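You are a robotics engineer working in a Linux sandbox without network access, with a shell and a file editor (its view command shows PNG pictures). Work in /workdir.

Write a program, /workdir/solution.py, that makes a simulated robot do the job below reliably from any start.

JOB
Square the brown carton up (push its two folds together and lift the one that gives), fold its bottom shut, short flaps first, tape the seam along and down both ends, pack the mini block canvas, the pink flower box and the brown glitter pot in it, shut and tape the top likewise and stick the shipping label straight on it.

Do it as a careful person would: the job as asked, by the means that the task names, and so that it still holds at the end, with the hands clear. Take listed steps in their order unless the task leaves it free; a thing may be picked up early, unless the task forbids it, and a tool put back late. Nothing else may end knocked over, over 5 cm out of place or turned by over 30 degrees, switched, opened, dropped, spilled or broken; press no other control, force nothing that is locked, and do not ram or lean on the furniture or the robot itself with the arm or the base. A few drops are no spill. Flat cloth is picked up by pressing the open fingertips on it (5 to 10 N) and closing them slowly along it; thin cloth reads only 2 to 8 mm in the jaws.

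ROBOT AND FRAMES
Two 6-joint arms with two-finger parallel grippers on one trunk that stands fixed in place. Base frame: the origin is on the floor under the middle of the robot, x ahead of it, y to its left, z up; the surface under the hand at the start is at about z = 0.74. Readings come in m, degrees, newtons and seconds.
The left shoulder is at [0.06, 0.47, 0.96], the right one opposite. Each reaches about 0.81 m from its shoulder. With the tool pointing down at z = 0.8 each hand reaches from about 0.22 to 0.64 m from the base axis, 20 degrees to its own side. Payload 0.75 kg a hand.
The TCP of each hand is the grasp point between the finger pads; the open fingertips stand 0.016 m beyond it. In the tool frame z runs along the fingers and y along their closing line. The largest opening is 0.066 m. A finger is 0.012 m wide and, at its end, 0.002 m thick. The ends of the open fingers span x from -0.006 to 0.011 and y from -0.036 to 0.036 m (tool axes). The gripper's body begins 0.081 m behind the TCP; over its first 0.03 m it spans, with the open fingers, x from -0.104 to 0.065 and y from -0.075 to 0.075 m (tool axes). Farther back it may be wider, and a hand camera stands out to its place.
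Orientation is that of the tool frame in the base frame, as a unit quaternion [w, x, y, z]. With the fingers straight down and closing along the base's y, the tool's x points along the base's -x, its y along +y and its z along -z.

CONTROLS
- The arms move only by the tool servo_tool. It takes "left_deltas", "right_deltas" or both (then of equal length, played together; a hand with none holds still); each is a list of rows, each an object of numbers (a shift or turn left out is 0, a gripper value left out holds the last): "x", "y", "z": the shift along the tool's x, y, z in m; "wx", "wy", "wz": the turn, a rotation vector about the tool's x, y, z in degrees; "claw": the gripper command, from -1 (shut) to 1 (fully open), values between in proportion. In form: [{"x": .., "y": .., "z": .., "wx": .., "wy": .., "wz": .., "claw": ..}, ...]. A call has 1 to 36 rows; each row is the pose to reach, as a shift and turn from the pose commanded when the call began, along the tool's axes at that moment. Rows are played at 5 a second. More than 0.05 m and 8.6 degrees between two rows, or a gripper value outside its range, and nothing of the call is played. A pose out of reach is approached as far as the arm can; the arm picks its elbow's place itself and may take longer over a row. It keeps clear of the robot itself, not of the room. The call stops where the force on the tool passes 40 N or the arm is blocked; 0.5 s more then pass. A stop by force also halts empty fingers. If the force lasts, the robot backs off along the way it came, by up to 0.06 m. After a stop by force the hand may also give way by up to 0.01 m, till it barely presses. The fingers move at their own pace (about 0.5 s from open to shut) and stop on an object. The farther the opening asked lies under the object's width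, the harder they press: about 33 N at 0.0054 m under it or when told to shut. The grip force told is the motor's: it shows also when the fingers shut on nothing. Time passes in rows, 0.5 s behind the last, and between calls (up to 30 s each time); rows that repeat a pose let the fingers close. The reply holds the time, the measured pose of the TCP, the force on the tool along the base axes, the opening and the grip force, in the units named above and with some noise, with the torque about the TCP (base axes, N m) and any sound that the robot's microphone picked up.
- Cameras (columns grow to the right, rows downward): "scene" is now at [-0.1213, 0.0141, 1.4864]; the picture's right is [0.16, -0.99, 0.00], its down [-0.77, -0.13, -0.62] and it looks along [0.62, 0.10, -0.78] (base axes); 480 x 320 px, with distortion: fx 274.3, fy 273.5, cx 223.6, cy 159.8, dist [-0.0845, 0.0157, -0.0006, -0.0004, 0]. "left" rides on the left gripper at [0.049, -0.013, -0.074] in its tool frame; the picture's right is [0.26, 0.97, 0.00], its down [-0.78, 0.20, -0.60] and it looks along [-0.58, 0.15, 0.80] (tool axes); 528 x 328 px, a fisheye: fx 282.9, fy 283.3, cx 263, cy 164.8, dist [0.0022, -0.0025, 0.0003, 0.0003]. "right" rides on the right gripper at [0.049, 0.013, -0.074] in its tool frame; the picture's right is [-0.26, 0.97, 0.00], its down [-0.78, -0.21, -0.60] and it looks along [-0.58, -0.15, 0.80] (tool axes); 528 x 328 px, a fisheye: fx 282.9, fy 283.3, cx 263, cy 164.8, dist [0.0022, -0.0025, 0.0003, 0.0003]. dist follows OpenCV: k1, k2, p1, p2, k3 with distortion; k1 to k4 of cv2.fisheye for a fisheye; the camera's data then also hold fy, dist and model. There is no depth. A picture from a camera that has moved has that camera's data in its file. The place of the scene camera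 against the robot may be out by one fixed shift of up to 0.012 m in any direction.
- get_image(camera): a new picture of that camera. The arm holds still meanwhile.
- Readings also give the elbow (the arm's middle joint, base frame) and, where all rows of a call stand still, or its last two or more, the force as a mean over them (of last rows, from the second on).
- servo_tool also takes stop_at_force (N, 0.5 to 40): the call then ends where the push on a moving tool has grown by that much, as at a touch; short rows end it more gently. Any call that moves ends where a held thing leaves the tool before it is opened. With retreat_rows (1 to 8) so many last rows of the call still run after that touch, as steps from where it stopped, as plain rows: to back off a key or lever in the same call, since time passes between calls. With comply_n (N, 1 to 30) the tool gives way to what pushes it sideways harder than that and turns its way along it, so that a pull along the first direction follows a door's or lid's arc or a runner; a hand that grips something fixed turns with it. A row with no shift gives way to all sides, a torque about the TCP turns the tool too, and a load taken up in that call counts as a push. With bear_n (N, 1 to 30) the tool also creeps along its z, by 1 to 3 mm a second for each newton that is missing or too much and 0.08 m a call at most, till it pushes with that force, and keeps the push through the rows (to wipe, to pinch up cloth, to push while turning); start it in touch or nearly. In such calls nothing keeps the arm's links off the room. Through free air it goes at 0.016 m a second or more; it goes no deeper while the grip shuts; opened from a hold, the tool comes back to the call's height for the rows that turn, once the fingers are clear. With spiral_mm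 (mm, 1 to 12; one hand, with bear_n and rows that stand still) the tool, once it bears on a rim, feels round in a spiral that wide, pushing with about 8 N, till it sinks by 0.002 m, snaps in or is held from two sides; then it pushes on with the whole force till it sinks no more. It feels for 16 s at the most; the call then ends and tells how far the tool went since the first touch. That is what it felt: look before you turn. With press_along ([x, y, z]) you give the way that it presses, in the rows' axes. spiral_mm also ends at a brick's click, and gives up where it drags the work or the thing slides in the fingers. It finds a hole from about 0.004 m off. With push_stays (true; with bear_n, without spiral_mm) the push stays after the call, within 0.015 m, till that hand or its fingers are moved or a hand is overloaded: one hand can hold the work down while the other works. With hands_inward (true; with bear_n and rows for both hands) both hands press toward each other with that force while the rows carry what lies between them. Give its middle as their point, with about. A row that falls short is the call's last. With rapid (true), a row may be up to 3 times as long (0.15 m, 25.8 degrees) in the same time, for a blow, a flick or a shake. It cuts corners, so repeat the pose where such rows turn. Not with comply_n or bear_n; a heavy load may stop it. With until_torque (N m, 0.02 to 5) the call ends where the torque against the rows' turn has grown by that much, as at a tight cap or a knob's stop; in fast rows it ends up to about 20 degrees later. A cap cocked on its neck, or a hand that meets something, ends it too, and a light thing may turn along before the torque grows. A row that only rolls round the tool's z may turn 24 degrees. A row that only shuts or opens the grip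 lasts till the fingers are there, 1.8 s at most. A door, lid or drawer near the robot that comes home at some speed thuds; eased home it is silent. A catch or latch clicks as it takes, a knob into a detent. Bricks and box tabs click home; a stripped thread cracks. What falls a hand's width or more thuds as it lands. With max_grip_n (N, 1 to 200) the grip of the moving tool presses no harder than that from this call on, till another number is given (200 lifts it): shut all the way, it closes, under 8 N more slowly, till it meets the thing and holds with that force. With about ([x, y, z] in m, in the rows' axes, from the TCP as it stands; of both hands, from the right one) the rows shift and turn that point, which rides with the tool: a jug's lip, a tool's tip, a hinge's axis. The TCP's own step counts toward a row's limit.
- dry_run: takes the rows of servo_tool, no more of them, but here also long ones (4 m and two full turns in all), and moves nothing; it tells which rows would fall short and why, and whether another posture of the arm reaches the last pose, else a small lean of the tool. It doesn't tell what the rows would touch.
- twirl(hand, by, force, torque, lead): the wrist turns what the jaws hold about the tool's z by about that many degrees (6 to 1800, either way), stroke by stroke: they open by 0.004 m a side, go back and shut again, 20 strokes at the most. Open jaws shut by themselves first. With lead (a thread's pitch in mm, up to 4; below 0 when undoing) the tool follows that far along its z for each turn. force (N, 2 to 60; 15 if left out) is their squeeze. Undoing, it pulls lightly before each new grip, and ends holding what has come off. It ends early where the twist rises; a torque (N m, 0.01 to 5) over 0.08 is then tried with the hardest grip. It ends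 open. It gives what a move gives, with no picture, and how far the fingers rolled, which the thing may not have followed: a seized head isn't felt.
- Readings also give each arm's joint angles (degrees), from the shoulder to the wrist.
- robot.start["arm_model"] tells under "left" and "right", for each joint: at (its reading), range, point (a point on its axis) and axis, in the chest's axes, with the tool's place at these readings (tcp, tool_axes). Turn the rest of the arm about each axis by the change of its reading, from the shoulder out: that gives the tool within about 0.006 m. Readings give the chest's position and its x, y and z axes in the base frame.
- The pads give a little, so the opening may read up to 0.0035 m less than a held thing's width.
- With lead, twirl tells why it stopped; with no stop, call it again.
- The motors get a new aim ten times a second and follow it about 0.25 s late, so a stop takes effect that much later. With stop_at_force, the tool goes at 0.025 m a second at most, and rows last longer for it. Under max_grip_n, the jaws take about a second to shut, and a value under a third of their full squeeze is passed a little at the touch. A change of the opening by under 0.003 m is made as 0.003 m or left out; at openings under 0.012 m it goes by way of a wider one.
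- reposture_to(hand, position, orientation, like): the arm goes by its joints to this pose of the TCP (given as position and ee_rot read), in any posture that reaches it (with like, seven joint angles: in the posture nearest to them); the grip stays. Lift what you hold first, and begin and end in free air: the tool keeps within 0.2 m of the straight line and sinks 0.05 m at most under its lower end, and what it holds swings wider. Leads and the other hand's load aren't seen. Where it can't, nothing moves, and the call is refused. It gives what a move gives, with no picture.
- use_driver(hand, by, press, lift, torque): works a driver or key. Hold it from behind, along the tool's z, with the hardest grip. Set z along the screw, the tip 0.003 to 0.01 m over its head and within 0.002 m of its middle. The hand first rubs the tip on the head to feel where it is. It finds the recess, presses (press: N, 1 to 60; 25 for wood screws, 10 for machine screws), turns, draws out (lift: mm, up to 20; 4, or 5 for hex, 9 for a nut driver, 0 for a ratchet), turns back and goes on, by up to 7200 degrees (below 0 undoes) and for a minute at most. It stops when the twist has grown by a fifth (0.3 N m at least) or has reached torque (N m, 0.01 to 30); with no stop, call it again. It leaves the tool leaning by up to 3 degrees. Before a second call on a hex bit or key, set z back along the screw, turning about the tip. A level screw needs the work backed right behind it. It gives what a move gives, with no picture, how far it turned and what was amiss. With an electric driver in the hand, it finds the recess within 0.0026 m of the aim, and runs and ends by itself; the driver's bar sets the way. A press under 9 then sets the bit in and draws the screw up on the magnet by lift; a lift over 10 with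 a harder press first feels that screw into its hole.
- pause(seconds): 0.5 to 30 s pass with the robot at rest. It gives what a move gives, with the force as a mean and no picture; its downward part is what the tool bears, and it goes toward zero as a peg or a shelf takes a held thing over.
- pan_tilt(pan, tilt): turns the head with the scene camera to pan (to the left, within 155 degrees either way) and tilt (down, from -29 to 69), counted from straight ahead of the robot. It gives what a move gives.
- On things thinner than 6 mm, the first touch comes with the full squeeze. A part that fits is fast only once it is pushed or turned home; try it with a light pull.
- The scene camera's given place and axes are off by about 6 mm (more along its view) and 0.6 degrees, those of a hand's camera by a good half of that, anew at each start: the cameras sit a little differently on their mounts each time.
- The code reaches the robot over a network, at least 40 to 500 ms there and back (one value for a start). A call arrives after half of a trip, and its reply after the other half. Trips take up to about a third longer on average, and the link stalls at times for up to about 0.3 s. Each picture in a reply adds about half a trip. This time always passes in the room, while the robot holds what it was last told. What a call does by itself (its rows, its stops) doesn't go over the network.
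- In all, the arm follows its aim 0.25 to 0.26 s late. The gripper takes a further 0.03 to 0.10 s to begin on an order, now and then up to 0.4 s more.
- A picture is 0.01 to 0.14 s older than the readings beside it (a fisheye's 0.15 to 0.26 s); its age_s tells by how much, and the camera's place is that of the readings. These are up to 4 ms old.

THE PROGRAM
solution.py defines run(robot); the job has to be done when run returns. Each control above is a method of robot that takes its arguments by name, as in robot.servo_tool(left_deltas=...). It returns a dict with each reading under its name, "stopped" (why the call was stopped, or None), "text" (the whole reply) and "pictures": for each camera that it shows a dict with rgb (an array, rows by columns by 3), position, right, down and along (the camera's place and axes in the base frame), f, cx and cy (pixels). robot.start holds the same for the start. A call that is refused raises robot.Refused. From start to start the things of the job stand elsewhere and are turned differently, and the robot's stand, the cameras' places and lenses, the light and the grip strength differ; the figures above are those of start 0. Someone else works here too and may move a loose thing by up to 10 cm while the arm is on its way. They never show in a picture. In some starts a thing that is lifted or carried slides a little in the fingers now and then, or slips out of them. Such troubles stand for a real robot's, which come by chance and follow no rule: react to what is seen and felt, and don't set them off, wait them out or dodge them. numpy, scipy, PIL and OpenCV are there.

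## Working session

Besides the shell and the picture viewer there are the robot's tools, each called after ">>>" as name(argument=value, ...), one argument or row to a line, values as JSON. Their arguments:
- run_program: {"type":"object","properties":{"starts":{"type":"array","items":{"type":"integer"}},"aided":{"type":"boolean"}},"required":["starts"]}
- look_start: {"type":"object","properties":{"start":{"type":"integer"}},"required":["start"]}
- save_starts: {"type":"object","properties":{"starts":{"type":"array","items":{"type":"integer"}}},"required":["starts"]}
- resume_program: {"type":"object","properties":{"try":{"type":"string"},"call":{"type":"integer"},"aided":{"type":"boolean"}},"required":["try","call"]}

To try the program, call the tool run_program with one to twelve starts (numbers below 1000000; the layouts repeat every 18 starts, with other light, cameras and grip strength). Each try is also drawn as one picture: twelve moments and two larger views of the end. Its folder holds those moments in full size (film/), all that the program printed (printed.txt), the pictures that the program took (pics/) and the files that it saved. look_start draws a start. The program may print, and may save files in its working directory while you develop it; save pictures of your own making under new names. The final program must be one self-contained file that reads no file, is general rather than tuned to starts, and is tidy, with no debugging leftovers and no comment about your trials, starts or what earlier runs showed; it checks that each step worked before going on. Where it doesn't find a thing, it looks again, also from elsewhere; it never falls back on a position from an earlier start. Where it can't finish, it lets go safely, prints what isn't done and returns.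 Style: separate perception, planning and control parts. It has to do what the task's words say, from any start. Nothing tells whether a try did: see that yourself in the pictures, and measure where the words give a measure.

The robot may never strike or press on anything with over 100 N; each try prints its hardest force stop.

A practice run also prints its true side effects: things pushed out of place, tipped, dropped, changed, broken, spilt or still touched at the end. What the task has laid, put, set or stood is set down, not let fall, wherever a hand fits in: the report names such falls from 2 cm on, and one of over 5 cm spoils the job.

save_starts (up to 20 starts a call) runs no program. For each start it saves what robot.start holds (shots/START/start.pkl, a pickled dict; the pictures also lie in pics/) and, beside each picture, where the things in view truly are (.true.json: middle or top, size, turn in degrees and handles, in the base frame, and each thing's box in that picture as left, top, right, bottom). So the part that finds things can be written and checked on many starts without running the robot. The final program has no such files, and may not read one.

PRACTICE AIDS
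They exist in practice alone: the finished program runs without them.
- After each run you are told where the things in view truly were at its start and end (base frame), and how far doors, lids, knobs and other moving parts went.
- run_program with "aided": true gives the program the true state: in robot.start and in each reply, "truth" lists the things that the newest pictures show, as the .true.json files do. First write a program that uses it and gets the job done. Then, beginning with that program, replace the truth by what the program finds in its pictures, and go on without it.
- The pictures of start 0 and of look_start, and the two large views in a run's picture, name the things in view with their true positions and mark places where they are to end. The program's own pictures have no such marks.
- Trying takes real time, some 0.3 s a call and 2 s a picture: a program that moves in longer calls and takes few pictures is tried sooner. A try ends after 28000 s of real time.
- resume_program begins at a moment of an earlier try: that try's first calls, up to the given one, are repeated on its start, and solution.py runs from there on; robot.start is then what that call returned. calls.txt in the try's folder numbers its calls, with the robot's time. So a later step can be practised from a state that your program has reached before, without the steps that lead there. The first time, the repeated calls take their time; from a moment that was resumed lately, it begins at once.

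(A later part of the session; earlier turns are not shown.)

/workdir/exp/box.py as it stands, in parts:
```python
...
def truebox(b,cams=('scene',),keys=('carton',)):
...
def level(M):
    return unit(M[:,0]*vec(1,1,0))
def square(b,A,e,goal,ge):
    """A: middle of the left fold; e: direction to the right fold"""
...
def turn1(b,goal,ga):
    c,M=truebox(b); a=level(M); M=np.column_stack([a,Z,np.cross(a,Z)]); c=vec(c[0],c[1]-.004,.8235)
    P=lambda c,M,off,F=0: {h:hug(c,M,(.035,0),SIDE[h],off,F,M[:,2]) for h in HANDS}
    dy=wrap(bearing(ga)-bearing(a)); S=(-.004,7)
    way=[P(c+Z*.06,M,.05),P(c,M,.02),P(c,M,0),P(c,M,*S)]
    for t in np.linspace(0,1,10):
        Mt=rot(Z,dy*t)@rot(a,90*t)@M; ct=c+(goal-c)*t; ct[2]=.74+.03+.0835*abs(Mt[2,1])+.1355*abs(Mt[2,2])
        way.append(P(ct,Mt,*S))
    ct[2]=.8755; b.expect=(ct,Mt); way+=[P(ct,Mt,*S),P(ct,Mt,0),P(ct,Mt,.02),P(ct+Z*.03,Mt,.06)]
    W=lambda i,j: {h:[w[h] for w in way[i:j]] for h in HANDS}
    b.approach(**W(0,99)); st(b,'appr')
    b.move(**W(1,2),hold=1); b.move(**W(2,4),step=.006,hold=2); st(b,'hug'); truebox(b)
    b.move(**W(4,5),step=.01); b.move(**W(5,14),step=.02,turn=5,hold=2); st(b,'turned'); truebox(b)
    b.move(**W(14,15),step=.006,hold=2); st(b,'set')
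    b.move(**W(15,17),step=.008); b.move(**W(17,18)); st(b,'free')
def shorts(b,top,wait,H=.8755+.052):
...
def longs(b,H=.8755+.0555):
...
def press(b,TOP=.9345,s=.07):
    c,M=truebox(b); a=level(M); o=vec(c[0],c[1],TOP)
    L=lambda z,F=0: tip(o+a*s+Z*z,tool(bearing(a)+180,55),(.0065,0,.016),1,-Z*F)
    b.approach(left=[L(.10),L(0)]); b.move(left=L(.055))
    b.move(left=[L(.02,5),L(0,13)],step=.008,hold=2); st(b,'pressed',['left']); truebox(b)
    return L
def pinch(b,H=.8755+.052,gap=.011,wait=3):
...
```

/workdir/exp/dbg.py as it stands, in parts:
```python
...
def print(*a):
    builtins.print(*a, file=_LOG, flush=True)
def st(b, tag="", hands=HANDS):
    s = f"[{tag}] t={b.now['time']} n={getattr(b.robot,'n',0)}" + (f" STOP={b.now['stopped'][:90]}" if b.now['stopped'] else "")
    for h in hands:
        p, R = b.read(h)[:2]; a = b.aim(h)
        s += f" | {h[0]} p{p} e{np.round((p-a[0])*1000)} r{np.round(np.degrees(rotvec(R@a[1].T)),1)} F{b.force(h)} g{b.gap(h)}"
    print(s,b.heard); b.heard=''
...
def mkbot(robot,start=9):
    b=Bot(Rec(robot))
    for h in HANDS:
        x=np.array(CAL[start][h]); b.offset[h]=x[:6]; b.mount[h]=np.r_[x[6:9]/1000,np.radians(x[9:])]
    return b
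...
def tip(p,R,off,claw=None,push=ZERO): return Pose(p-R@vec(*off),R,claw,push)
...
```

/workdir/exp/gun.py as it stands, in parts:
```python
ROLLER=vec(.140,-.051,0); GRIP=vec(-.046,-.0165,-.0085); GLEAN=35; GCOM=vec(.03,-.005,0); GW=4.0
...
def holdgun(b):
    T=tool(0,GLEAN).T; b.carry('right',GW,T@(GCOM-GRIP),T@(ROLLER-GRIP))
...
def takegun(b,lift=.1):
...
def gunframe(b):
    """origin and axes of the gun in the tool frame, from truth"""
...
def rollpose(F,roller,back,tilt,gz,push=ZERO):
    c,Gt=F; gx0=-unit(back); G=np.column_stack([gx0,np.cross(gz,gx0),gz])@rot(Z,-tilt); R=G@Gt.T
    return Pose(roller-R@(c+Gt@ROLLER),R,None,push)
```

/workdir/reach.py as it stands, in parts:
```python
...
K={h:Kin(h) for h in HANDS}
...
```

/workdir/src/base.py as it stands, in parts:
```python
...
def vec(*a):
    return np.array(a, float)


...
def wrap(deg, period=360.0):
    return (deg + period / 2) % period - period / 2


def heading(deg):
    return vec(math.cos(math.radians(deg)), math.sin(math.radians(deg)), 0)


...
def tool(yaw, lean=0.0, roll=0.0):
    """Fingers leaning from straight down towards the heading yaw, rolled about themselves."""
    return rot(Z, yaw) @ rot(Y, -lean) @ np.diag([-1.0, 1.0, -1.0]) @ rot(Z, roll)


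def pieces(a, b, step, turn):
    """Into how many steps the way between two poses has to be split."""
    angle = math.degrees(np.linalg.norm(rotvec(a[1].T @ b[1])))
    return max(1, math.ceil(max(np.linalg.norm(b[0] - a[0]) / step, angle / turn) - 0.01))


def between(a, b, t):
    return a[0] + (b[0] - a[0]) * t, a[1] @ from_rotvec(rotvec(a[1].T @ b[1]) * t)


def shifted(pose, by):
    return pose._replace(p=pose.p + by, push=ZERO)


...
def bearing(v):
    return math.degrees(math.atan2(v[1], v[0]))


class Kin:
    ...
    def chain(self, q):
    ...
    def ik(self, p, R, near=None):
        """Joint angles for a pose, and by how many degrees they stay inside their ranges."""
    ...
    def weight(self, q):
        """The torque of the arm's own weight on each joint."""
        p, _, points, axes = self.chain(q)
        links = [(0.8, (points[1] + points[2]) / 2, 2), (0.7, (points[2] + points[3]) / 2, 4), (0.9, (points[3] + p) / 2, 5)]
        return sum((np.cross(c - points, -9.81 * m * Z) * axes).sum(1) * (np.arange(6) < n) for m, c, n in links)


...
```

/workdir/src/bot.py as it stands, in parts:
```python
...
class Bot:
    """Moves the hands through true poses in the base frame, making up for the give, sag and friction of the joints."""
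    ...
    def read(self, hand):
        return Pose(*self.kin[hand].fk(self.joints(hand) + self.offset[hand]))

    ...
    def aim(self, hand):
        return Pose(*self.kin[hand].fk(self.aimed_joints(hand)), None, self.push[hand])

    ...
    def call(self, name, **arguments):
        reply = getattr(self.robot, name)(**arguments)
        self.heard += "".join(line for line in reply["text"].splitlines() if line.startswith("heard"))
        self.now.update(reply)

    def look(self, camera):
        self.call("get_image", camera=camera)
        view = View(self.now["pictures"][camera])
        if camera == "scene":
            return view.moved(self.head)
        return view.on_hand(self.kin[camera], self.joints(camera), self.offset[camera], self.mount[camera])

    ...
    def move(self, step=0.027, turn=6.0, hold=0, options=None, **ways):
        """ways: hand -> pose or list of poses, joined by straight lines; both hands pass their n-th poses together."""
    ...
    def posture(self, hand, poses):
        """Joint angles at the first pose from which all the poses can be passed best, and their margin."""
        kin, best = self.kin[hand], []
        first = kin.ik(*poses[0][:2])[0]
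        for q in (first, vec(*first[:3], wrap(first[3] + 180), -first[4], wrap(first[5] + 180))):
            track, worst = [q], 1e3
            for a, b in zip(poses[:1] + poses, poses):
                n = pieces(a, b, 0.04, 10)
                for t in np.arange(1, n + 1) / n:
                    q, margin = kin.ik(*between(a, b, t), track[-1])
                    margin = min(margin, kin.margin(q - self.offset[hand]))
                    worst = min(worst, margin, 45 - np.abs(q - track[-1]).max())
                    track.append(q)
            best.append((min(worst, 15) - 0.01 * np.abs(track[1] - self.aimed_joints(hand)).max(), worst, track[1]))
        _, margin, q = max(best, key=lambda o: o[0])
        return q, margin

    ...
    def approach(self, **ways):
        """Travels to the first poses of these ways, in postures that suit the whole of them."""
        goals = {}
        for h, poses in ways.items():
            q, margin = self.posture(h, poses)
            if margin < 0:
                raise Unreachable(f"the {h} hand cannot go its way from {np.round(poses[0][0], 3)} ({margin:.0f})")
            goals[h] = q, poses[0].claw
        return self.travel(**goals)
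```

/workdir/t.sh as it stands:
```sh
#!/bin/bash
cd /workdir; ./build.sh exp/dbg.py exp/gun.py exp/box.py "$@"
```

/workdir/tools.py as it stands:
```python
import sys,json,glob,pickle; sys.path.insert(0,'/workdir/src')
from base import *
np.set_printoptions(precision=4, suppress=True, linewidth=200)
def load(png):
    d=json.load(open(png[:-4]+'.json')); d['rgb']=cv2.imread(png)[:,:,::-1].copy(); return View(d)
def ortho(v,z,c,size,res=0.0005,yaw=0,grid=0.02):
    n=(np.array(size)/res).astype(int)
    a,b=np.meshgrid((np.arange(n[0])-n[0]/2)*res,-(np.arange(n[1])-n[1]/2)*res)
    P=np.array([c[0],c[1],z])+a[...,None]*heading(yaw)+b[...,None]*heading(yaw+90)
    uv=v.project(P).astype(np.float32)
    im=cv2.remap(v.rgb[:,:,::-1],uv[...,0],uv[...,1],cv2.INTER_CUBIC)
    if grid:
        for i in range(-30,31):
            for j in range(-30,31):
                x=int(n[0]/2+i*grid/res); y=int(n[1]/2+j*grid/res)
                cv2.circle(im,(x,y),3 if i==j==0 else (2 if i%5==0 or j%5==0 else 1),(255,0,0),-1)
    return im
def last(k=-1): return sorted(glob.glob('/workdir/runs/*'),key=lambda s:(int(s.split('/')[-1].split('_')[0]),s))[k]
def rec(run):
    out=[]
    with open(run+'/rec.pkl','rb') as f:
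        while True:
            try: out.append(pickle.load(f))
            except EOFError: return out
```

View /workdir/v/a.png

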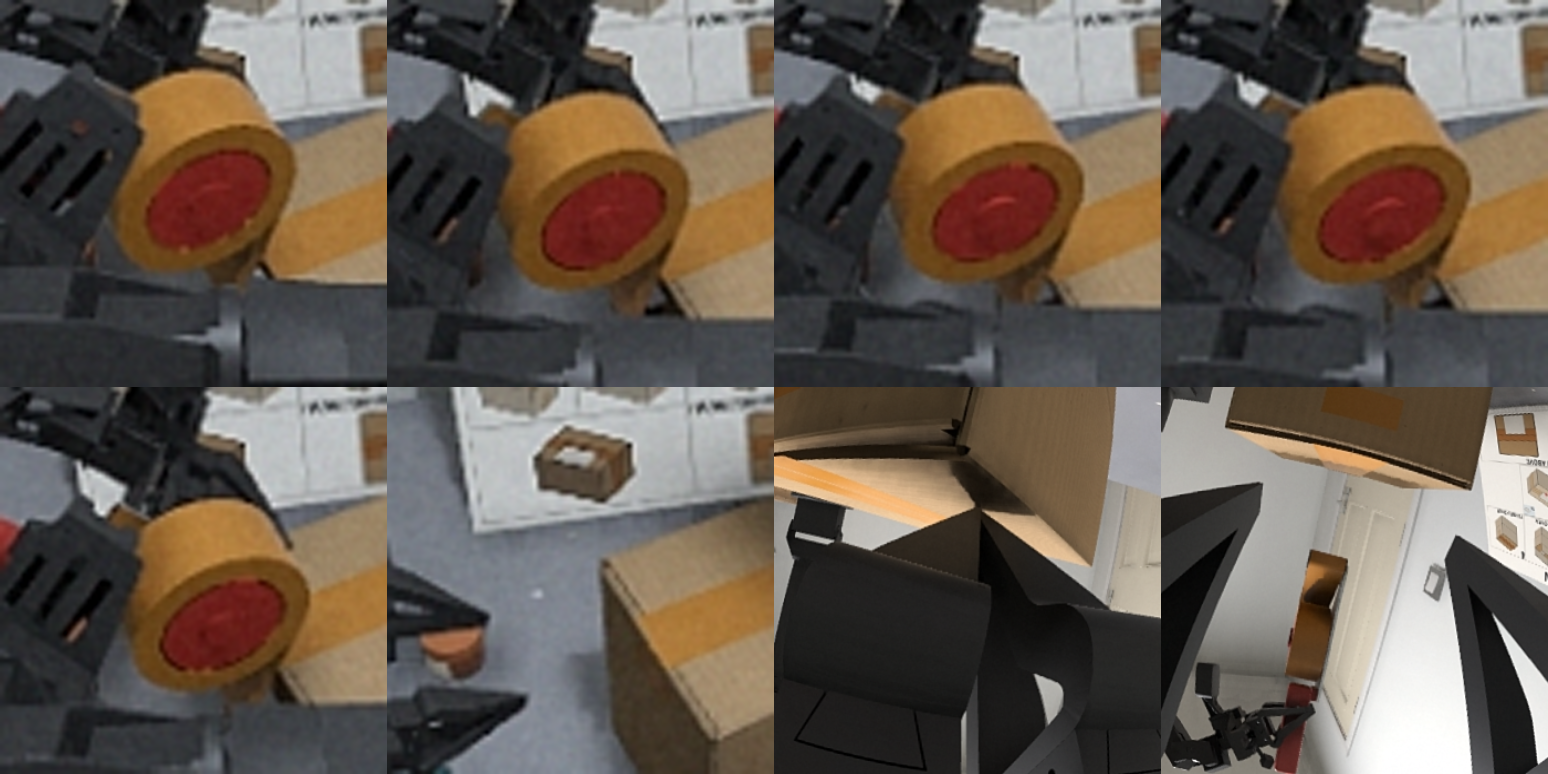

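```bash
cd /workdir
cat > r6.py <<'E'
from reach import *
def fine(h,poses):
    kin=K[h]; first=kin.ik(*poses[0][:2])[0]; out=[]
    for q in (first, vec(*first[:3], wrap(first[3] + 180), -first[4], wrap(first[5] + 180))):
        worst,ext,bend=1e3,0,1e3
        for a,b in zip(poses[:1]+poses,poses):
            n=pieces(a,b,.015,5)
            for t in np.arange(1,n+1)/n:
                p,R=between(a,b,t); q,m=kin.ik(p,R,q); worst=min(worst,175-abs(q[3]),175-abs(q[5]),126-q[4],q[4]+105); bend=min(bend,abs(q[4]))
                ext=max(ext,np.linalg.norm(p-R[:,2]*.2-kin.shoulder))
        out.append((worst,bend,ext))
    return max(out)
def way(cx,cy,hd,TOP,lean=34.5,t0=76,t1=28):
    a=heading(hd); gz=np.cross(Z,a); o=vec(cx,cy,TOP); Gt=tool(0,lean).T; F=(-Gt@GRIP,Gt)
    P=lambda s,z,t: rollpose(F,o+a*s+Z*z,a,t,gz)
    return [P(-.145,-.05,t0),P(-.1255,.022,t0-6),P(.09,.012,50),P(.138,.012,40),P(.135,-.01,t1+4),P(.1255,-.01,t1),P(.1255,-.055,t1)]
if __name__=='__main__':
  for TOP in (.9345,.8585):
      for cx in (.38,.41):
        print('top',TOP,'cx',cx,'   cy=-.15 .. -.23')
        for hd in (105,110,115,120,125):
            print('   ',hd,' | '.join('%4.0f %2.0f %.3f'%fine('right',way(cx,cy,hd,TOP)) for cy in (-.15,-.17,-.19,-.21,-.23)))
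E
python3 r6.py
```

```text
top 0.9345 cx 0.38    cy=-.15 .. -.23
    105   10 37 0.659 |    9 35 0.640 |    9 32 0.621 |   16 29 0.602 |   24 27 0.582
    110    8 31 0.635 |    8 28 0.616 |   18 26 0.596 |   21 24 0.577 |   11 22 0.558
    115    8 25 0.609 |   20 23 0.590 |   13 21 0.571 |   14 19 0.552 |    5 19 0.532
    120   14 20 0.583 |   16 19 0.564 |    7 18 0.544 |   -5 18 0.525 |  -53 18 0.506
    125    6 18 0.556 |   -4 17 0.536 |  -51 18 0.517 |  -54 19 0.498 |  -57 20 0.479
top 0.9345 cx 0.41    cy=-.15 .. -.23
    105    9 34 0.663 |    9 32 0.644 |    8 29 0.625 |   10 26 0.606 |   22 24 0.587
    110    8 28 0.638 |    8 26 0.619 |   16 23 0.599 |   16 21 0.580 |   14 20 0.561
    115   10 23 0.611 |   15 21 0.592 |   16 19 0.573 |   10 18 0.554 |   -1 18 0.535
    120   17 19 0.584 |   10 18 0.564 |   -0 17 0.545 |  -50 17 0.526 |  -53 18 0.507
    125   -1 18 0.555 |  -48 18 0.536 |  -51 18 0.517 |  -53 19 0.498 |  -56 21 0.480
top 0.8585 cx 0.38    cy=-.15 .. -.23
    105   16 31 0.647 |   16 28 0.627 |   16 25 0.608 |   29 21 0.588 |   32 18 0.568
    110   15 24 0.622 |   21 21 0.602 |   30 17 0.582 |   34 14 0.563 |   36 10 0.543
    115   24 17 0.596 |   32 14 0.576 |   37 10 0.556 |   32  7 0.536 |   26  3 0.516
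    120   33 10 0.568 |   31  7 0.549 |   26  4 0.529 |    1  1 0.509 |  -68  4 0.489
    125   24  4 0.540 |    8  2 0.520 |  -66  3 0.500 |  -66  6 0.481 |  -67  8 0.461
top 0.8585 cx 0.41    cy=-.15 .. -.23
    105   15 27 0.651 |   15 25 0.632 |   15 22 0.612 |   27 18 0.592 |   33 15 0.573
    110   15 21 0.625 |   17 18 0.605 |   29 15 0.585 |   34 11 0.566 |   34  8 0.546
    115   23 14 0.598 |   30 11 0.578 |   33  8 0.558 |   28  5 0.538 |   21  2 0.518
    120   30  8 0.569 |   26  5 0.549 |   23  2 0.529 |  -65  2 0.510 |  -66  5 0.490
    125   18  3 0.540 |  -62  3 0.520 |  -64  5 0.500 |  -64  7 0.480 |  -67  9 0.460
```

```bash
cd /workdir && cat > fe.py <<'E'
from reach import *
exec(open('src/bot.py').read())
np.set_printoptions(precision=2,suppress=True,linewidth=200)
def feel(note,a):
    _,h,cmd,goal,slide,q,F,gap,push,(held,centre,contact)=note
    kin=K[h]; p,R,points,axes=kin.chain(q); w=kin.weight(q)
    d=cmd-q+Bot.SAG*w-slide*(Bot.FRICTION+Bot.LOADED_FRICTION*abs(w))
    d=d-Bot.GIVE*(np.cross(axes,p+R@centre-points)@Z*held)
    J=Bot.GIVE[:,None]*np.cross(axes,p+R@contact-points)
    sig=vec(.3,.3,.35,.3,.3,.3)
    f=np.linalg.lstsq(J/sig[:,None],d/sig,rcond=None)[0]
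    B=np.array([a,np.cross(a,Z),Z]); C=np.linalg.inv((J/sig[:,None]).T@(J/sig[:,None]))
    return B@f,B@push,np.sqrt(np.diag(B@C@B.T)),d-J@f
if __name__=='__main__':
  for run in sys.argv[1:]:
    last=''
    for n,k,o in rec(run):
        if n=='servo_tool': last=[l for l in o['text'].split('\n') if 'heard' in l]; t=o['time']
        if n=='note' and o[0]=='joint' and o[1]=='right' and o[9][0]>0:
            f,p,s,res=feel(o,heading(107)); print(t,'real',f,'cmd',p,'sd',s,last)
E
python3 fe.py runs/060_start9 | head -22; python3 fe.py runs/056_start9 | sed -n 9,15p
```

```text
147.5 real [-1.66  3.61 -1.5 ] cmd [0. 0. 0.] sd [1.17 3.21 1.8 ] []
156.1 real [ 1.38 -4.42  2.9 ] cmd [0. 0. 0.] sd [0.48 1.64 1.93] []
158.7 real [ 0.69 -0.97 -1.88] cmd [0. 0. 0.] sd [0.35 1.73 2.48] []
161.5 real [ 5.34 -3.86  0.88] cmd [6.   0.01 0.  ] sd [0.36 1.76 2.43] ['heard: rip']
170.2 real [ 2.66 -0.85 -8.01] cmd [ 2.  0. -7.] sd [0.37 1.2  1.87] []
178.6 real [ 1.63 -1.72 -7.9 ] cmd [ 2.  0. -7.] sd [0.34 1.04 1.7 ] ['heard: rip, rip']
184.1 real [ 0.9  -1.47 -6.92] cmd [ 2.  0. -6.] sd [0.49 0.78 1.27] ['heard: rip, rip, rip, rip']
191.8 real [ 0.26 -1.21 -5.59] cmd [ 2.  0. -5.] sd [0.56 0.72 1.1 ] ['heard: rip']
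196.1 real [-0.9  -1.56  1.35] cmd [0. 0. 0.] sd [0.6  0.68 1.  ] []
198.2 real [-4.12 -0.7   2.82] cmd [-5. -0.  0.] sd [0.68 0.66 0.93] []
199.9 real [-3.97 -0.83  0.93] cmd [-5. -0. -2.] sd [0.68 0.67 0.92] []
201.9 real [-5.57 -0.42  3.32] cmd [-7.   -0.01  0.  ] sd [0.69 0.67 0.92] ['heard: snap']
203.9 real [-6.42 -0.36 -2.24] cmd [-7.   -0.01 -2.  ] sd [0.68 0.68 0.9 ] ['heard: rip, snap']
205.7 real [-7.03  0.   -5.64] cmd [-7.  0. -2.] sd [0.68 0.68 0.89] []
207.4 real [-8.23 -0.19 -8.15] cmd [-7.  0. -2.] sd [0.67 0.69 0.88] []
209.2 real [-6.48 -0.25 -2.34] cmd [-7.    0.01 -2.  ] sd [0.67 0.68 0.93] []
211.5 real [-2.26 -0.4  -0.82] cmd [-3.  0.  0.] sd [0.62 0.7  1.  ] []
213.4 real [-3.06 -0.03 -2.12] cmd [-3.  0.  0.] sd [0.56 0.72 1.11] []
215.3 real [-4.33 -0.12 -3.92] cmd [-3.  0.  0.] sd [0.48 0.75 1.22] []
217.2 real [-4.37  0.45 -5.36] cmd [-3.  0.  0.] sd [0.41 0.79 1.34] []
219.1 real [-4.55  0.91 -7.18] cmd [-3.  0.  0.] sd [0.34 0.84 1.46] []
221.8 real [-1.2  -1.55 -0.03] cmd [0. 0. 0.] sd [0.4  0.75 1.33] []
194.3 real [-1.9  -1.48  2.34] cmd [0. 0. 0.] sd [0.65 0.66 0.94] []
198.2 real [-2.91 -0.2   1.46] cmd [-4. -0.  0.] sd [0.67 0.67 0.92] []
200.2 real [-2.78  0.26  0.4 ] cmd [-4. -0. -2.] sd [0.67 0.67 0.92] []
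202.0 real [-2.98 -0.18  0.62] cmd [-4. -0. -2.] sd [0.67 0.68 0.92] []
203.8 real [-2.65 -0.08  0.88] cmd [-4. -0. -2.] sd [0.67 0.68 0.92] []
205.5 real [-2.78 -0.21  0.45] cmd [-4.  0. -2.] sd [0.67 0.68 0.92] []
207.3 real [-2.57 -0.46  0.42] cmd [-4.  0. -2.] sd [0.66 0.69 0.92] []
```

```bash
cd /workdir && cat > exp/e29.py <<'E'
def tape(b):
    holdgun(b)
    def box(cams=('scene',)):
        nonlocal a,o,gz,f
        c,M=truebox(b,cams); a=level(M); o=c-M[:,2]*.059; gz=np.cross(Z,a); f=-gz
    a=o=gz=f=None; box(); F=(-tool(0,34).T@GRIP,tool(0,34).T)
    P=lambda s,z,t,Fa=0,Fz=0: rollpose(F,o+a*s+Z*z,a,t,gz,a*Fa+Z*Fz)
    def where():
        cc,Gt=F; Q=b.read('right'); r=Q.p+Q.R@(cc+Gt@ROLLER)-o; G=Q.R@Gt
        return vec(r@a,r@gz,r[2]),math.degrees(math.atan2(-G[2,0],-G[:,0]@a))
    def go(tag,*w,step=.006,look=False):
        nonlocal F
        b.move(right=[P(*x) for x in w],step=step,turn=4,hold=2); h=b.heard; st(b,tag,['right'])
        if look: F=gunframe(b)
        r,t=where(); print('      roller',np.round(r*1000),round(t,1),'cmd',np.round(w[-1],3)); return h
    b.approach(right=[P(-.16,0,74),P(-.15,-.05,76),P(-.1255,.022,70),P(.09,.012,50),P(.1255,-.01,28)]); F=gunframe(b)
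    go('front',(-.15,-.05,76),step=.015,look=True)
    go('touch',(-.1255,-.05,76),(-.1255,-.05,76,4)); go('touch',(-.1255,-.05,76,5)); go('touch',(-.1255,-.05,76,6))
    T=68
    go('up',(-.1255,-.02,76,6,2),(-.1255,-.005,74,5,3),(-.1255,.022,72,0,3),(-.108,.022,T,1),(-.106,.012,T,1,-7),(-.05,.012,T,2,-7)); box()
    L=lambda s,n,z,F=0,hd=bearing(a)-35: tip(o+a*s+f*n+Z*z,tool(hd+180,60),(.0065,0,.014),-1,-Z*F)
    b.move(left=shifted(b.aim('left'),Z*.03),step=.01); box()
    b.move(left=[L(.065,.062,.03)])
    go('along',(.02,.012,60,2,-7),(.085,.012,50,2,-6),look=True); box()
    b.move(left=[L(.065,.062,0),L(.065,.062,0,10)],step=.008,hold=2); st(b,'held'); box()
    go('along',(.108,.012,45,2,-5)); box()
    go('edge',(.112,.013,45,2,-1),(.138,.010,40,1),(.135,-.008,30)); box()
    for Fa in (3,4,5,6,7,8):
        if 'rip' in go('wall',(.1255,-.008,28,-Fa,0)): break
    box()
    for z in (-.018,-.028,-.038,-.048,-.055):
        h=go('down',(.1255,z,28,-Fa,-1)); box()
        if 'snap' in h: break
    else:
        for t in (34,40,46,52,58):
            if 'snap' in go('tilt',(.1255,z,t,-Fa)): break
    go('out',(.15,z,45),(.17,.04,70),step=.012,look=True); box()
    b.move(right=[P(.05,.1,70),P(-.12,.06,65)]); box()
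    b.move(left=shifted(b.aim('left'),Z*.025+a*.02),step=.01)
    b.move(left=tip(o+a*.2+Z*.0,tool(bearing(a)+180,70),(0,0,0),1)); box(); b.look('left')
def run(robot):
    b=mkbot(robot); robot=b.robot
    b.call('pan_tilt',pan=-10,tilt=48)
    square(b,vec(.41,.02,0),-Y,vec(.40,-.075,0),-Y)
    turn1(b,vec(.39,-.20,0),heading(114))
    shorts(b,125,(.5,))
    pinch(b)
    longs(b)
    press(b)
    takegun(b)
    tape(b)
E
./t.sh exp/e29.py; python3 sim.py 9 2>&1 | tail -4
```

```text
    ~~~~~~~~~~^^^^^^^^^^^
  File "/workdir/solution.py", line 405, in approach
    raise Unreachable(f"the {h} hand cannot go its way from {np.round(poses[0][0], 3)} ({margin:.0f})")
<run_path>.Unreachable: the right hand cannot go its way from [ 0.418 -0.367  0.918] (-1)
```

```bash
cd /workdir && python3 - <<'E'
s=open('src/bot.py').read()
s=s.replace("n = pieces(a, b, 0.04, 10)","n = pieces(a, b, 0.02, 5)")
open('src/bot.py','w').write(s)
E
./t.sh exp/e29.py; python3 sim.py 9 2>&1 | tail -12 | cut -c1-200
```

```text
  File "/workdir/sim.py", line 42, in <module>
    runpy.run_path('/workdir/solution.py')['run'](f); print('ok',round(f.t),'s')
    ~~~~~~~~~~~~~~~~~~~~~~~~~~~~~~~~~~~~~~~~~~~~~^^^
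  File "/workdir/solution.py", line 686, in run
    turn1(b,vec(.39,-.20,0),heading(114))
    ~~~~~^^^^^^^^^^^^^^^^^^^^^^^^^^^^^^^^
  File "/workdir/solution.py", line 592, in turn1
    b.approach(**W(0,99)); st(b,'appr')
    ~~~~~~~~~~^^^^^^^^^^^
  File "/workdir/solution.py", line 405, in approach
    raise Unreachable(f"the {h} hand cannot go its way from {np.round(poses[0][0], 3)} ({margin:.0f})")
<run_path>.Unreachable: the right hand cannot go its way from [ 0.418 -0.367  0.918] (-1)
```

```bash
cd /workdir && cat >> exp/dbg.py <<'E'
_approach=Bot.approach
def _appr(self,**ways):
    try: return _approach(self,**ways)
    except Unreachable:
        for h,poses in ways.items():
            kin=self.kin[h]; first=kin.ik(*poses[0][:2])[0]
            if self.posture(h,poses)[1]>=0: continue
            for q in (first, vec(*first[:3], wrap(first[3] + 180), -first[4], wrap(first[5] + 180))):
                s=h
                for a,b in zip(poses[:1]+poses,poses):
                    for t in np.linspace(0,1,12): q,m=kin.ik(*between(a,b,t),q)
                    s+=' '+str(q.round().astype(int).tolist()).replace(' ','')
                builtins.print(s)
        raise
Bot.approach=_appr
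E
./t.sh exp/e29.py; python3 sim.py 9 2>/dev/null | cut -c1-700
```

```text
right [-16,29,128,-90,-90,-67] [-11,40,127,-84,-89,-77] [-7,40,127,-81,-88,-78] [-7,40,128,-80,-88,-78] [-7,34,129,-80,-87,-74] [-7,29,127,-85,-85,-56] [-7,26,123,-90,-83,-39] [-6,24,118,-95,-83,-23] [-6,25,112,-100,-85,-8] [-5,26,107,-104,-87,6] [-4,29,101,-108,-89,18] [-3,33,95,-112,-92,29] [-2,37,89,-115,-96,39] [0,42,83,-118,-99,49] [0,46,83,-118,-97,46] [-1,46,82,-119,-98,46] [-3,47,80,-120,-100,46] [-7,47,73,-121,-106,51]
right [-16,29,128,90,90,113] [-11,40,127,96,89,103] [-7,40,127,99,88,102] [-7,40,128,100,88,102] [-7,34,129,100,87,106] [-7,29,127,95,85,124] [-7,26,123,90,83,141] [-6,24,118,85,83,157] [-6,25,112,80,85,172] [-5,26,107,76,87,186] [-4,29,101,72,89,198] [-3,33,95,68,92,209] [-2,37,89,65,96,219] [0,42,83,62,99,229] [0,46,83,62,97,226] [-1,46,82,61,98,226] [-3,47,80,60,100,226] [-7,47,73,59,106,231]
```

```bash
cd /workdir && sed -i 's/P(ct+Z\*.03,Mt,.06)\]/P(ct+Z*.03,Mt,.035)]/' exp/box.py; ./t.sh exp/e29.py; python3 sim.py 9 2>&1 | tail -4| cut -c1-700
```

```text
            ~~~~~~~~~~^^^^^^^^^^^^^^^^^^^^^^^^^^^^^^^^^^^^^^^^
  File "/workdir/solution.py", line 326, in solve
    raise Unreachable(f"the {hand} hand does not reach {np.round(pose[0], 3)} (joints {np.round(q)})")
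<run_path>.Unreachable: the left hand does not reach [ 0.309 -0.017  0.934] (joints [  61.   19.  118.  171.   27. -173.])
```

```bash
cd /workdir && sed -i 's/if self.posture(h,poses)\[1\]>=0: continue/if self.posture(h,poses)[1]>=3: continue/' exp/dbg.py && sed -i 's/            if margin < 0:/            if margin < 3:/' src/bot.py; ./t.sh exp/e29.py; python3 sim.py 9 2>/dev/null | cut -c1-700
```

```text
right [-16,29,128,-90,-90,-67] [-11,40,127,-84,-89,-77] [-7,40,127,-81,-88,-78] [-7,40,128,-80,-88,-78] [-7,34,129,-80,-87,-74] [-7,29,127,-85,-85,-56] [-7,26,123,-90,-83,-39] [-6,24,118,-95,-83,-23] [-6,25,112,-100,-85,-8] [-5,26,107,-104,-87,6] [-4,29,101,-108,-89,18] [-3,33,95,-112,-92,29] [-2,37,89,-115,-96,39] [0,42,83,-118,-99,49] [0,46,83,-118,-97,46] [-1,46,82,-119,-98,46] [-3,47,80,-120,-100,46] [-4,45,77,-120,-103,50]
right [-16,29,128,90,90,113] [-11,40,127,96,89,103] [-7,40,127,99,88,102] [-7,40,128,100,88,102] [-7,34,129,100,87,106] [-7,29,127,95,85,124] [-7,26,123,90,83,141] [-6,24,118,85,83,157] [-6,25,112,80,85,172] [-5,26,107,76,87,186] [-4,29,101,72,89,198] [-3,33,95,68,92,209] [-2,37,89,65,96,219] [0,42,83,62,99,229] [0,46,83,62,97,226] [-1,46,82,61,98,226] [-3,47,80,60,100,226] [-4,45,77,60,103,230]
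```

```bash
cd /workdir && sed -i 's/P(ct+Z\*.03,Mt,.035)\]/P(ct+Z*.01,Mt,.025)]/' exp/box.py; sed -i 's/heading(114))/heading(113))/' exp/e29.py; ./t.sh exp/e29.py; python3 sim.py 9 2>&1 | cut -c1-500 | grep -v '^ *[~^]*$' | tail -12
```

```text
WARN right [ 0.72  -0.499  0.99 ] [ -2.  30.  83. -66.   0.  -6.] [ -3.  31.  83. -37.  -8. -35.] 40
WARN right [ 0.708 -0.513  0.98 ] [ -2.  29.  83. -39.   8. -33.] [ -2.  30.  83. -66.   0.  -6.] 41
WARN right [ 0.511 -0.484  1.017] [ -2.  -8. 128.  45.   0.   9.] [ -4.  -7. 129.  80.   2. -33.] 50
WARN right [ 0.514 -0.476  1.032] [  0.  -9. 127.  90.  -2. -28.] [ -2.  -8. 128.  45.   0.   9.] 51
ok 217 s
```

>>> run_program(
  starts=[9],
  aided=true,
)

```text
start 9: the program crashed; ended at 229 s after 126 calls; force stops 0; side effects: tape gun is still touched; picture: runs/061_start9/film.png
truly, at the start (base frame, m): brown carton middle [0.435, -0.09, 0.742], turned -90.0 degrees; mini block canvas middle [0.35, 0.1, 0.757], turned -87.0 degrees; brown carton inside top [0.385, -0.09, 0.823], turned -90.0 degrees; pink flower box middle [0.408, 0.21, 0.757], turned -159.0 degrees; brown glitter pot middle [0.517, 0.065, 0.76], turned 143.0 degrees; shipping label middle [0.545, 0.175, 0.815], turned -90.0 degrees; label feeder middle [0.571, 0.175, 0.777], turned -90.0 degrees; brown carton left bottom flap middle [0.343, -0.06, 0.748], turned to 0.0 degrees (shut 90.0, open 0.0); brown carton back bottom flap middle [0.339, -0.25, 0.751], turned to 0.0 degrees (shut 90.0, open 0.0); brown carton front bottom flap middle [0.339, -0.09, 0.742], turned to 0.0 degrees (shut 90.0, open 0.0); brown carton left wall middle [0.435, -0.06, 0.748], turned to 2.0 degrees (shut 90.0, open 0.0); brown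 carton back wall middle [0.435, -0.25, 0.751], turned to 178.0 degrees (shut 90.0, open 0.0); brown carton left top flap middle [0.527, -0.06, 0.748], turned to 0.0 degrees (shut 90.0, open 0.0); brown carton front top flap middle [0.531, -0.09, 0.742], turned to 0.0 degrees (shut 90.0, open 0.0); brown carton back top flap middle [0.531, -0.25, 0.751], turned to 0.0 degrees (shut 90.0, open 0.0)
truly, at the end (base frame, m): brown carton middle [0.305, -0.214, 0.876], turned -64.0 degrees; mini block canvas middle [0.35, 0.1, 0.757], turned -87.0 degrees; brown carton inside top [0.378, -0.178, 0.926], turned -64.0 degrees; pink flower box middle [0.408, 0.21, 0.757], turned -159.0 degrees; brown glitter pot middle [0.517, 0.065, 0.76], turned 143.0 degrees; shipping label middle [0.545, 0.175, 0.815], turned -90.0 degrees; brown carton left bottom flap middle [0.346, -0.115, 0.923], turned to 97.2 degrees (shut 90.0, open 0.0); red tape gun middle [0.427, -0.276, 1.147], turned -62.0 degrees; brown carton back bottom flap middle [0.416, -0.162, 0.932], turned to 90.8 degrees (shut 90.0, open 0.0); brown carton left wall middle [0.329, -0.079, 0.876], turned to 89.3 degrees (shut 90.0, open 0.0); brown carton back wall middle [0.452, -0.144, 0.876], turned to 90.7 degrees (shut 90.0, open 0.0); brown carton front bottom flap middle [0.341, -0.196, 0.932], turned to 90.6 degrees (shut 90.0, open 0.0); brown carton right bottom flap middle [0.41, -0.243, 0.921], turned to 100.1 degrees (shut 90.0, open 0.0); brown carton left top flap middle [0.329, -0.079, 0.784], turned to -0.0 degrees (shut 90.0, open 0.0); brown carton back top flap middle [0.451, -0.144, 0.78], turned to 1.2 degrees (shut 90.0, open 0.0); brown carton front top flap middle [0.305, -0.214, 0.78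], turned to 1.2 degrees (shut 90.0, open 0.0)
truly, parts that move: brown carton left bottom flap turns from 90 (shut) to 0 (open) degrees: 0 at the start, 0 to 164.9 on the way, 97.2 at the end; brown carton back bottom flap turns from 90 (shut) to 0 (open) degrees: 0 at the start, 0 to 91 on the way, 90.8 at the end; brown carton front bottom flap turns from 90 (shut) to 0 (open) degrees: 0 at the start, 0 to 90.8 on the way, 90.6 at the end; brown carton left wall turns from 90 (shut) to 0 (open) degrees: 2 at the start, 2 to 135 on the way, 89.3 at the end; brown carton back wall turns from 90 (shut) to 0 (open) degrees: 178 at the start, 45 to 178 on the way, 90.7 at the end; brown carton left top flap turns from 90 (shut) to 0 (open) degrees: 0 at the start, 0 to 0 on the way, -0 at the end; brown carton front top flap turns from 90 (shut) to 0 (open) degrees: 0 at the start, -2 to 1.2 on the way, 1.2 at the end; brown carton back top flap turns from 90 (shut) to 0 (open) degrees: 0 at the start, 0 to 8.1 on the way, 1.2 at the end
Traceback (most recent call last):
  File "solution.py", line 707, in run
    tape(b)
    ~~~~^^^
  File "solution.py", line 696, in tape
    b.move(left=tip(o+a*.2+Z*.0,tool(bearing(a)+180,70),(0,0,0),1)); box(); b.look('left')
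    ~~~~~~^^^^^^^^^^^^^^^^^^^^^^^^^^^^^^^^^^^^^^^^^^^^^^^^^^^^^^^^^
  File "solution.py", line 340, in move
    q = {h: self.solve(h, between(w[k - 1], w[k], u), last[h]) for h, w in ways.items()}
            ~~~~~~~~~~^^^^^^^^^^^^^^^^^^^^^^^^^^^^^^^^^^^^^^^^
  File "solution.py", line 326, in solve
    raise Unreachable(f"the {hand} hand does not reach {np.round(pose[0], 3)} (joints {np.round(q)})")
<run_path>.Unreachable: the left hand does not reach [ 0.295 -0.002  0.937] (joints [  62.   16.  122.  174.   28. -176.])
```

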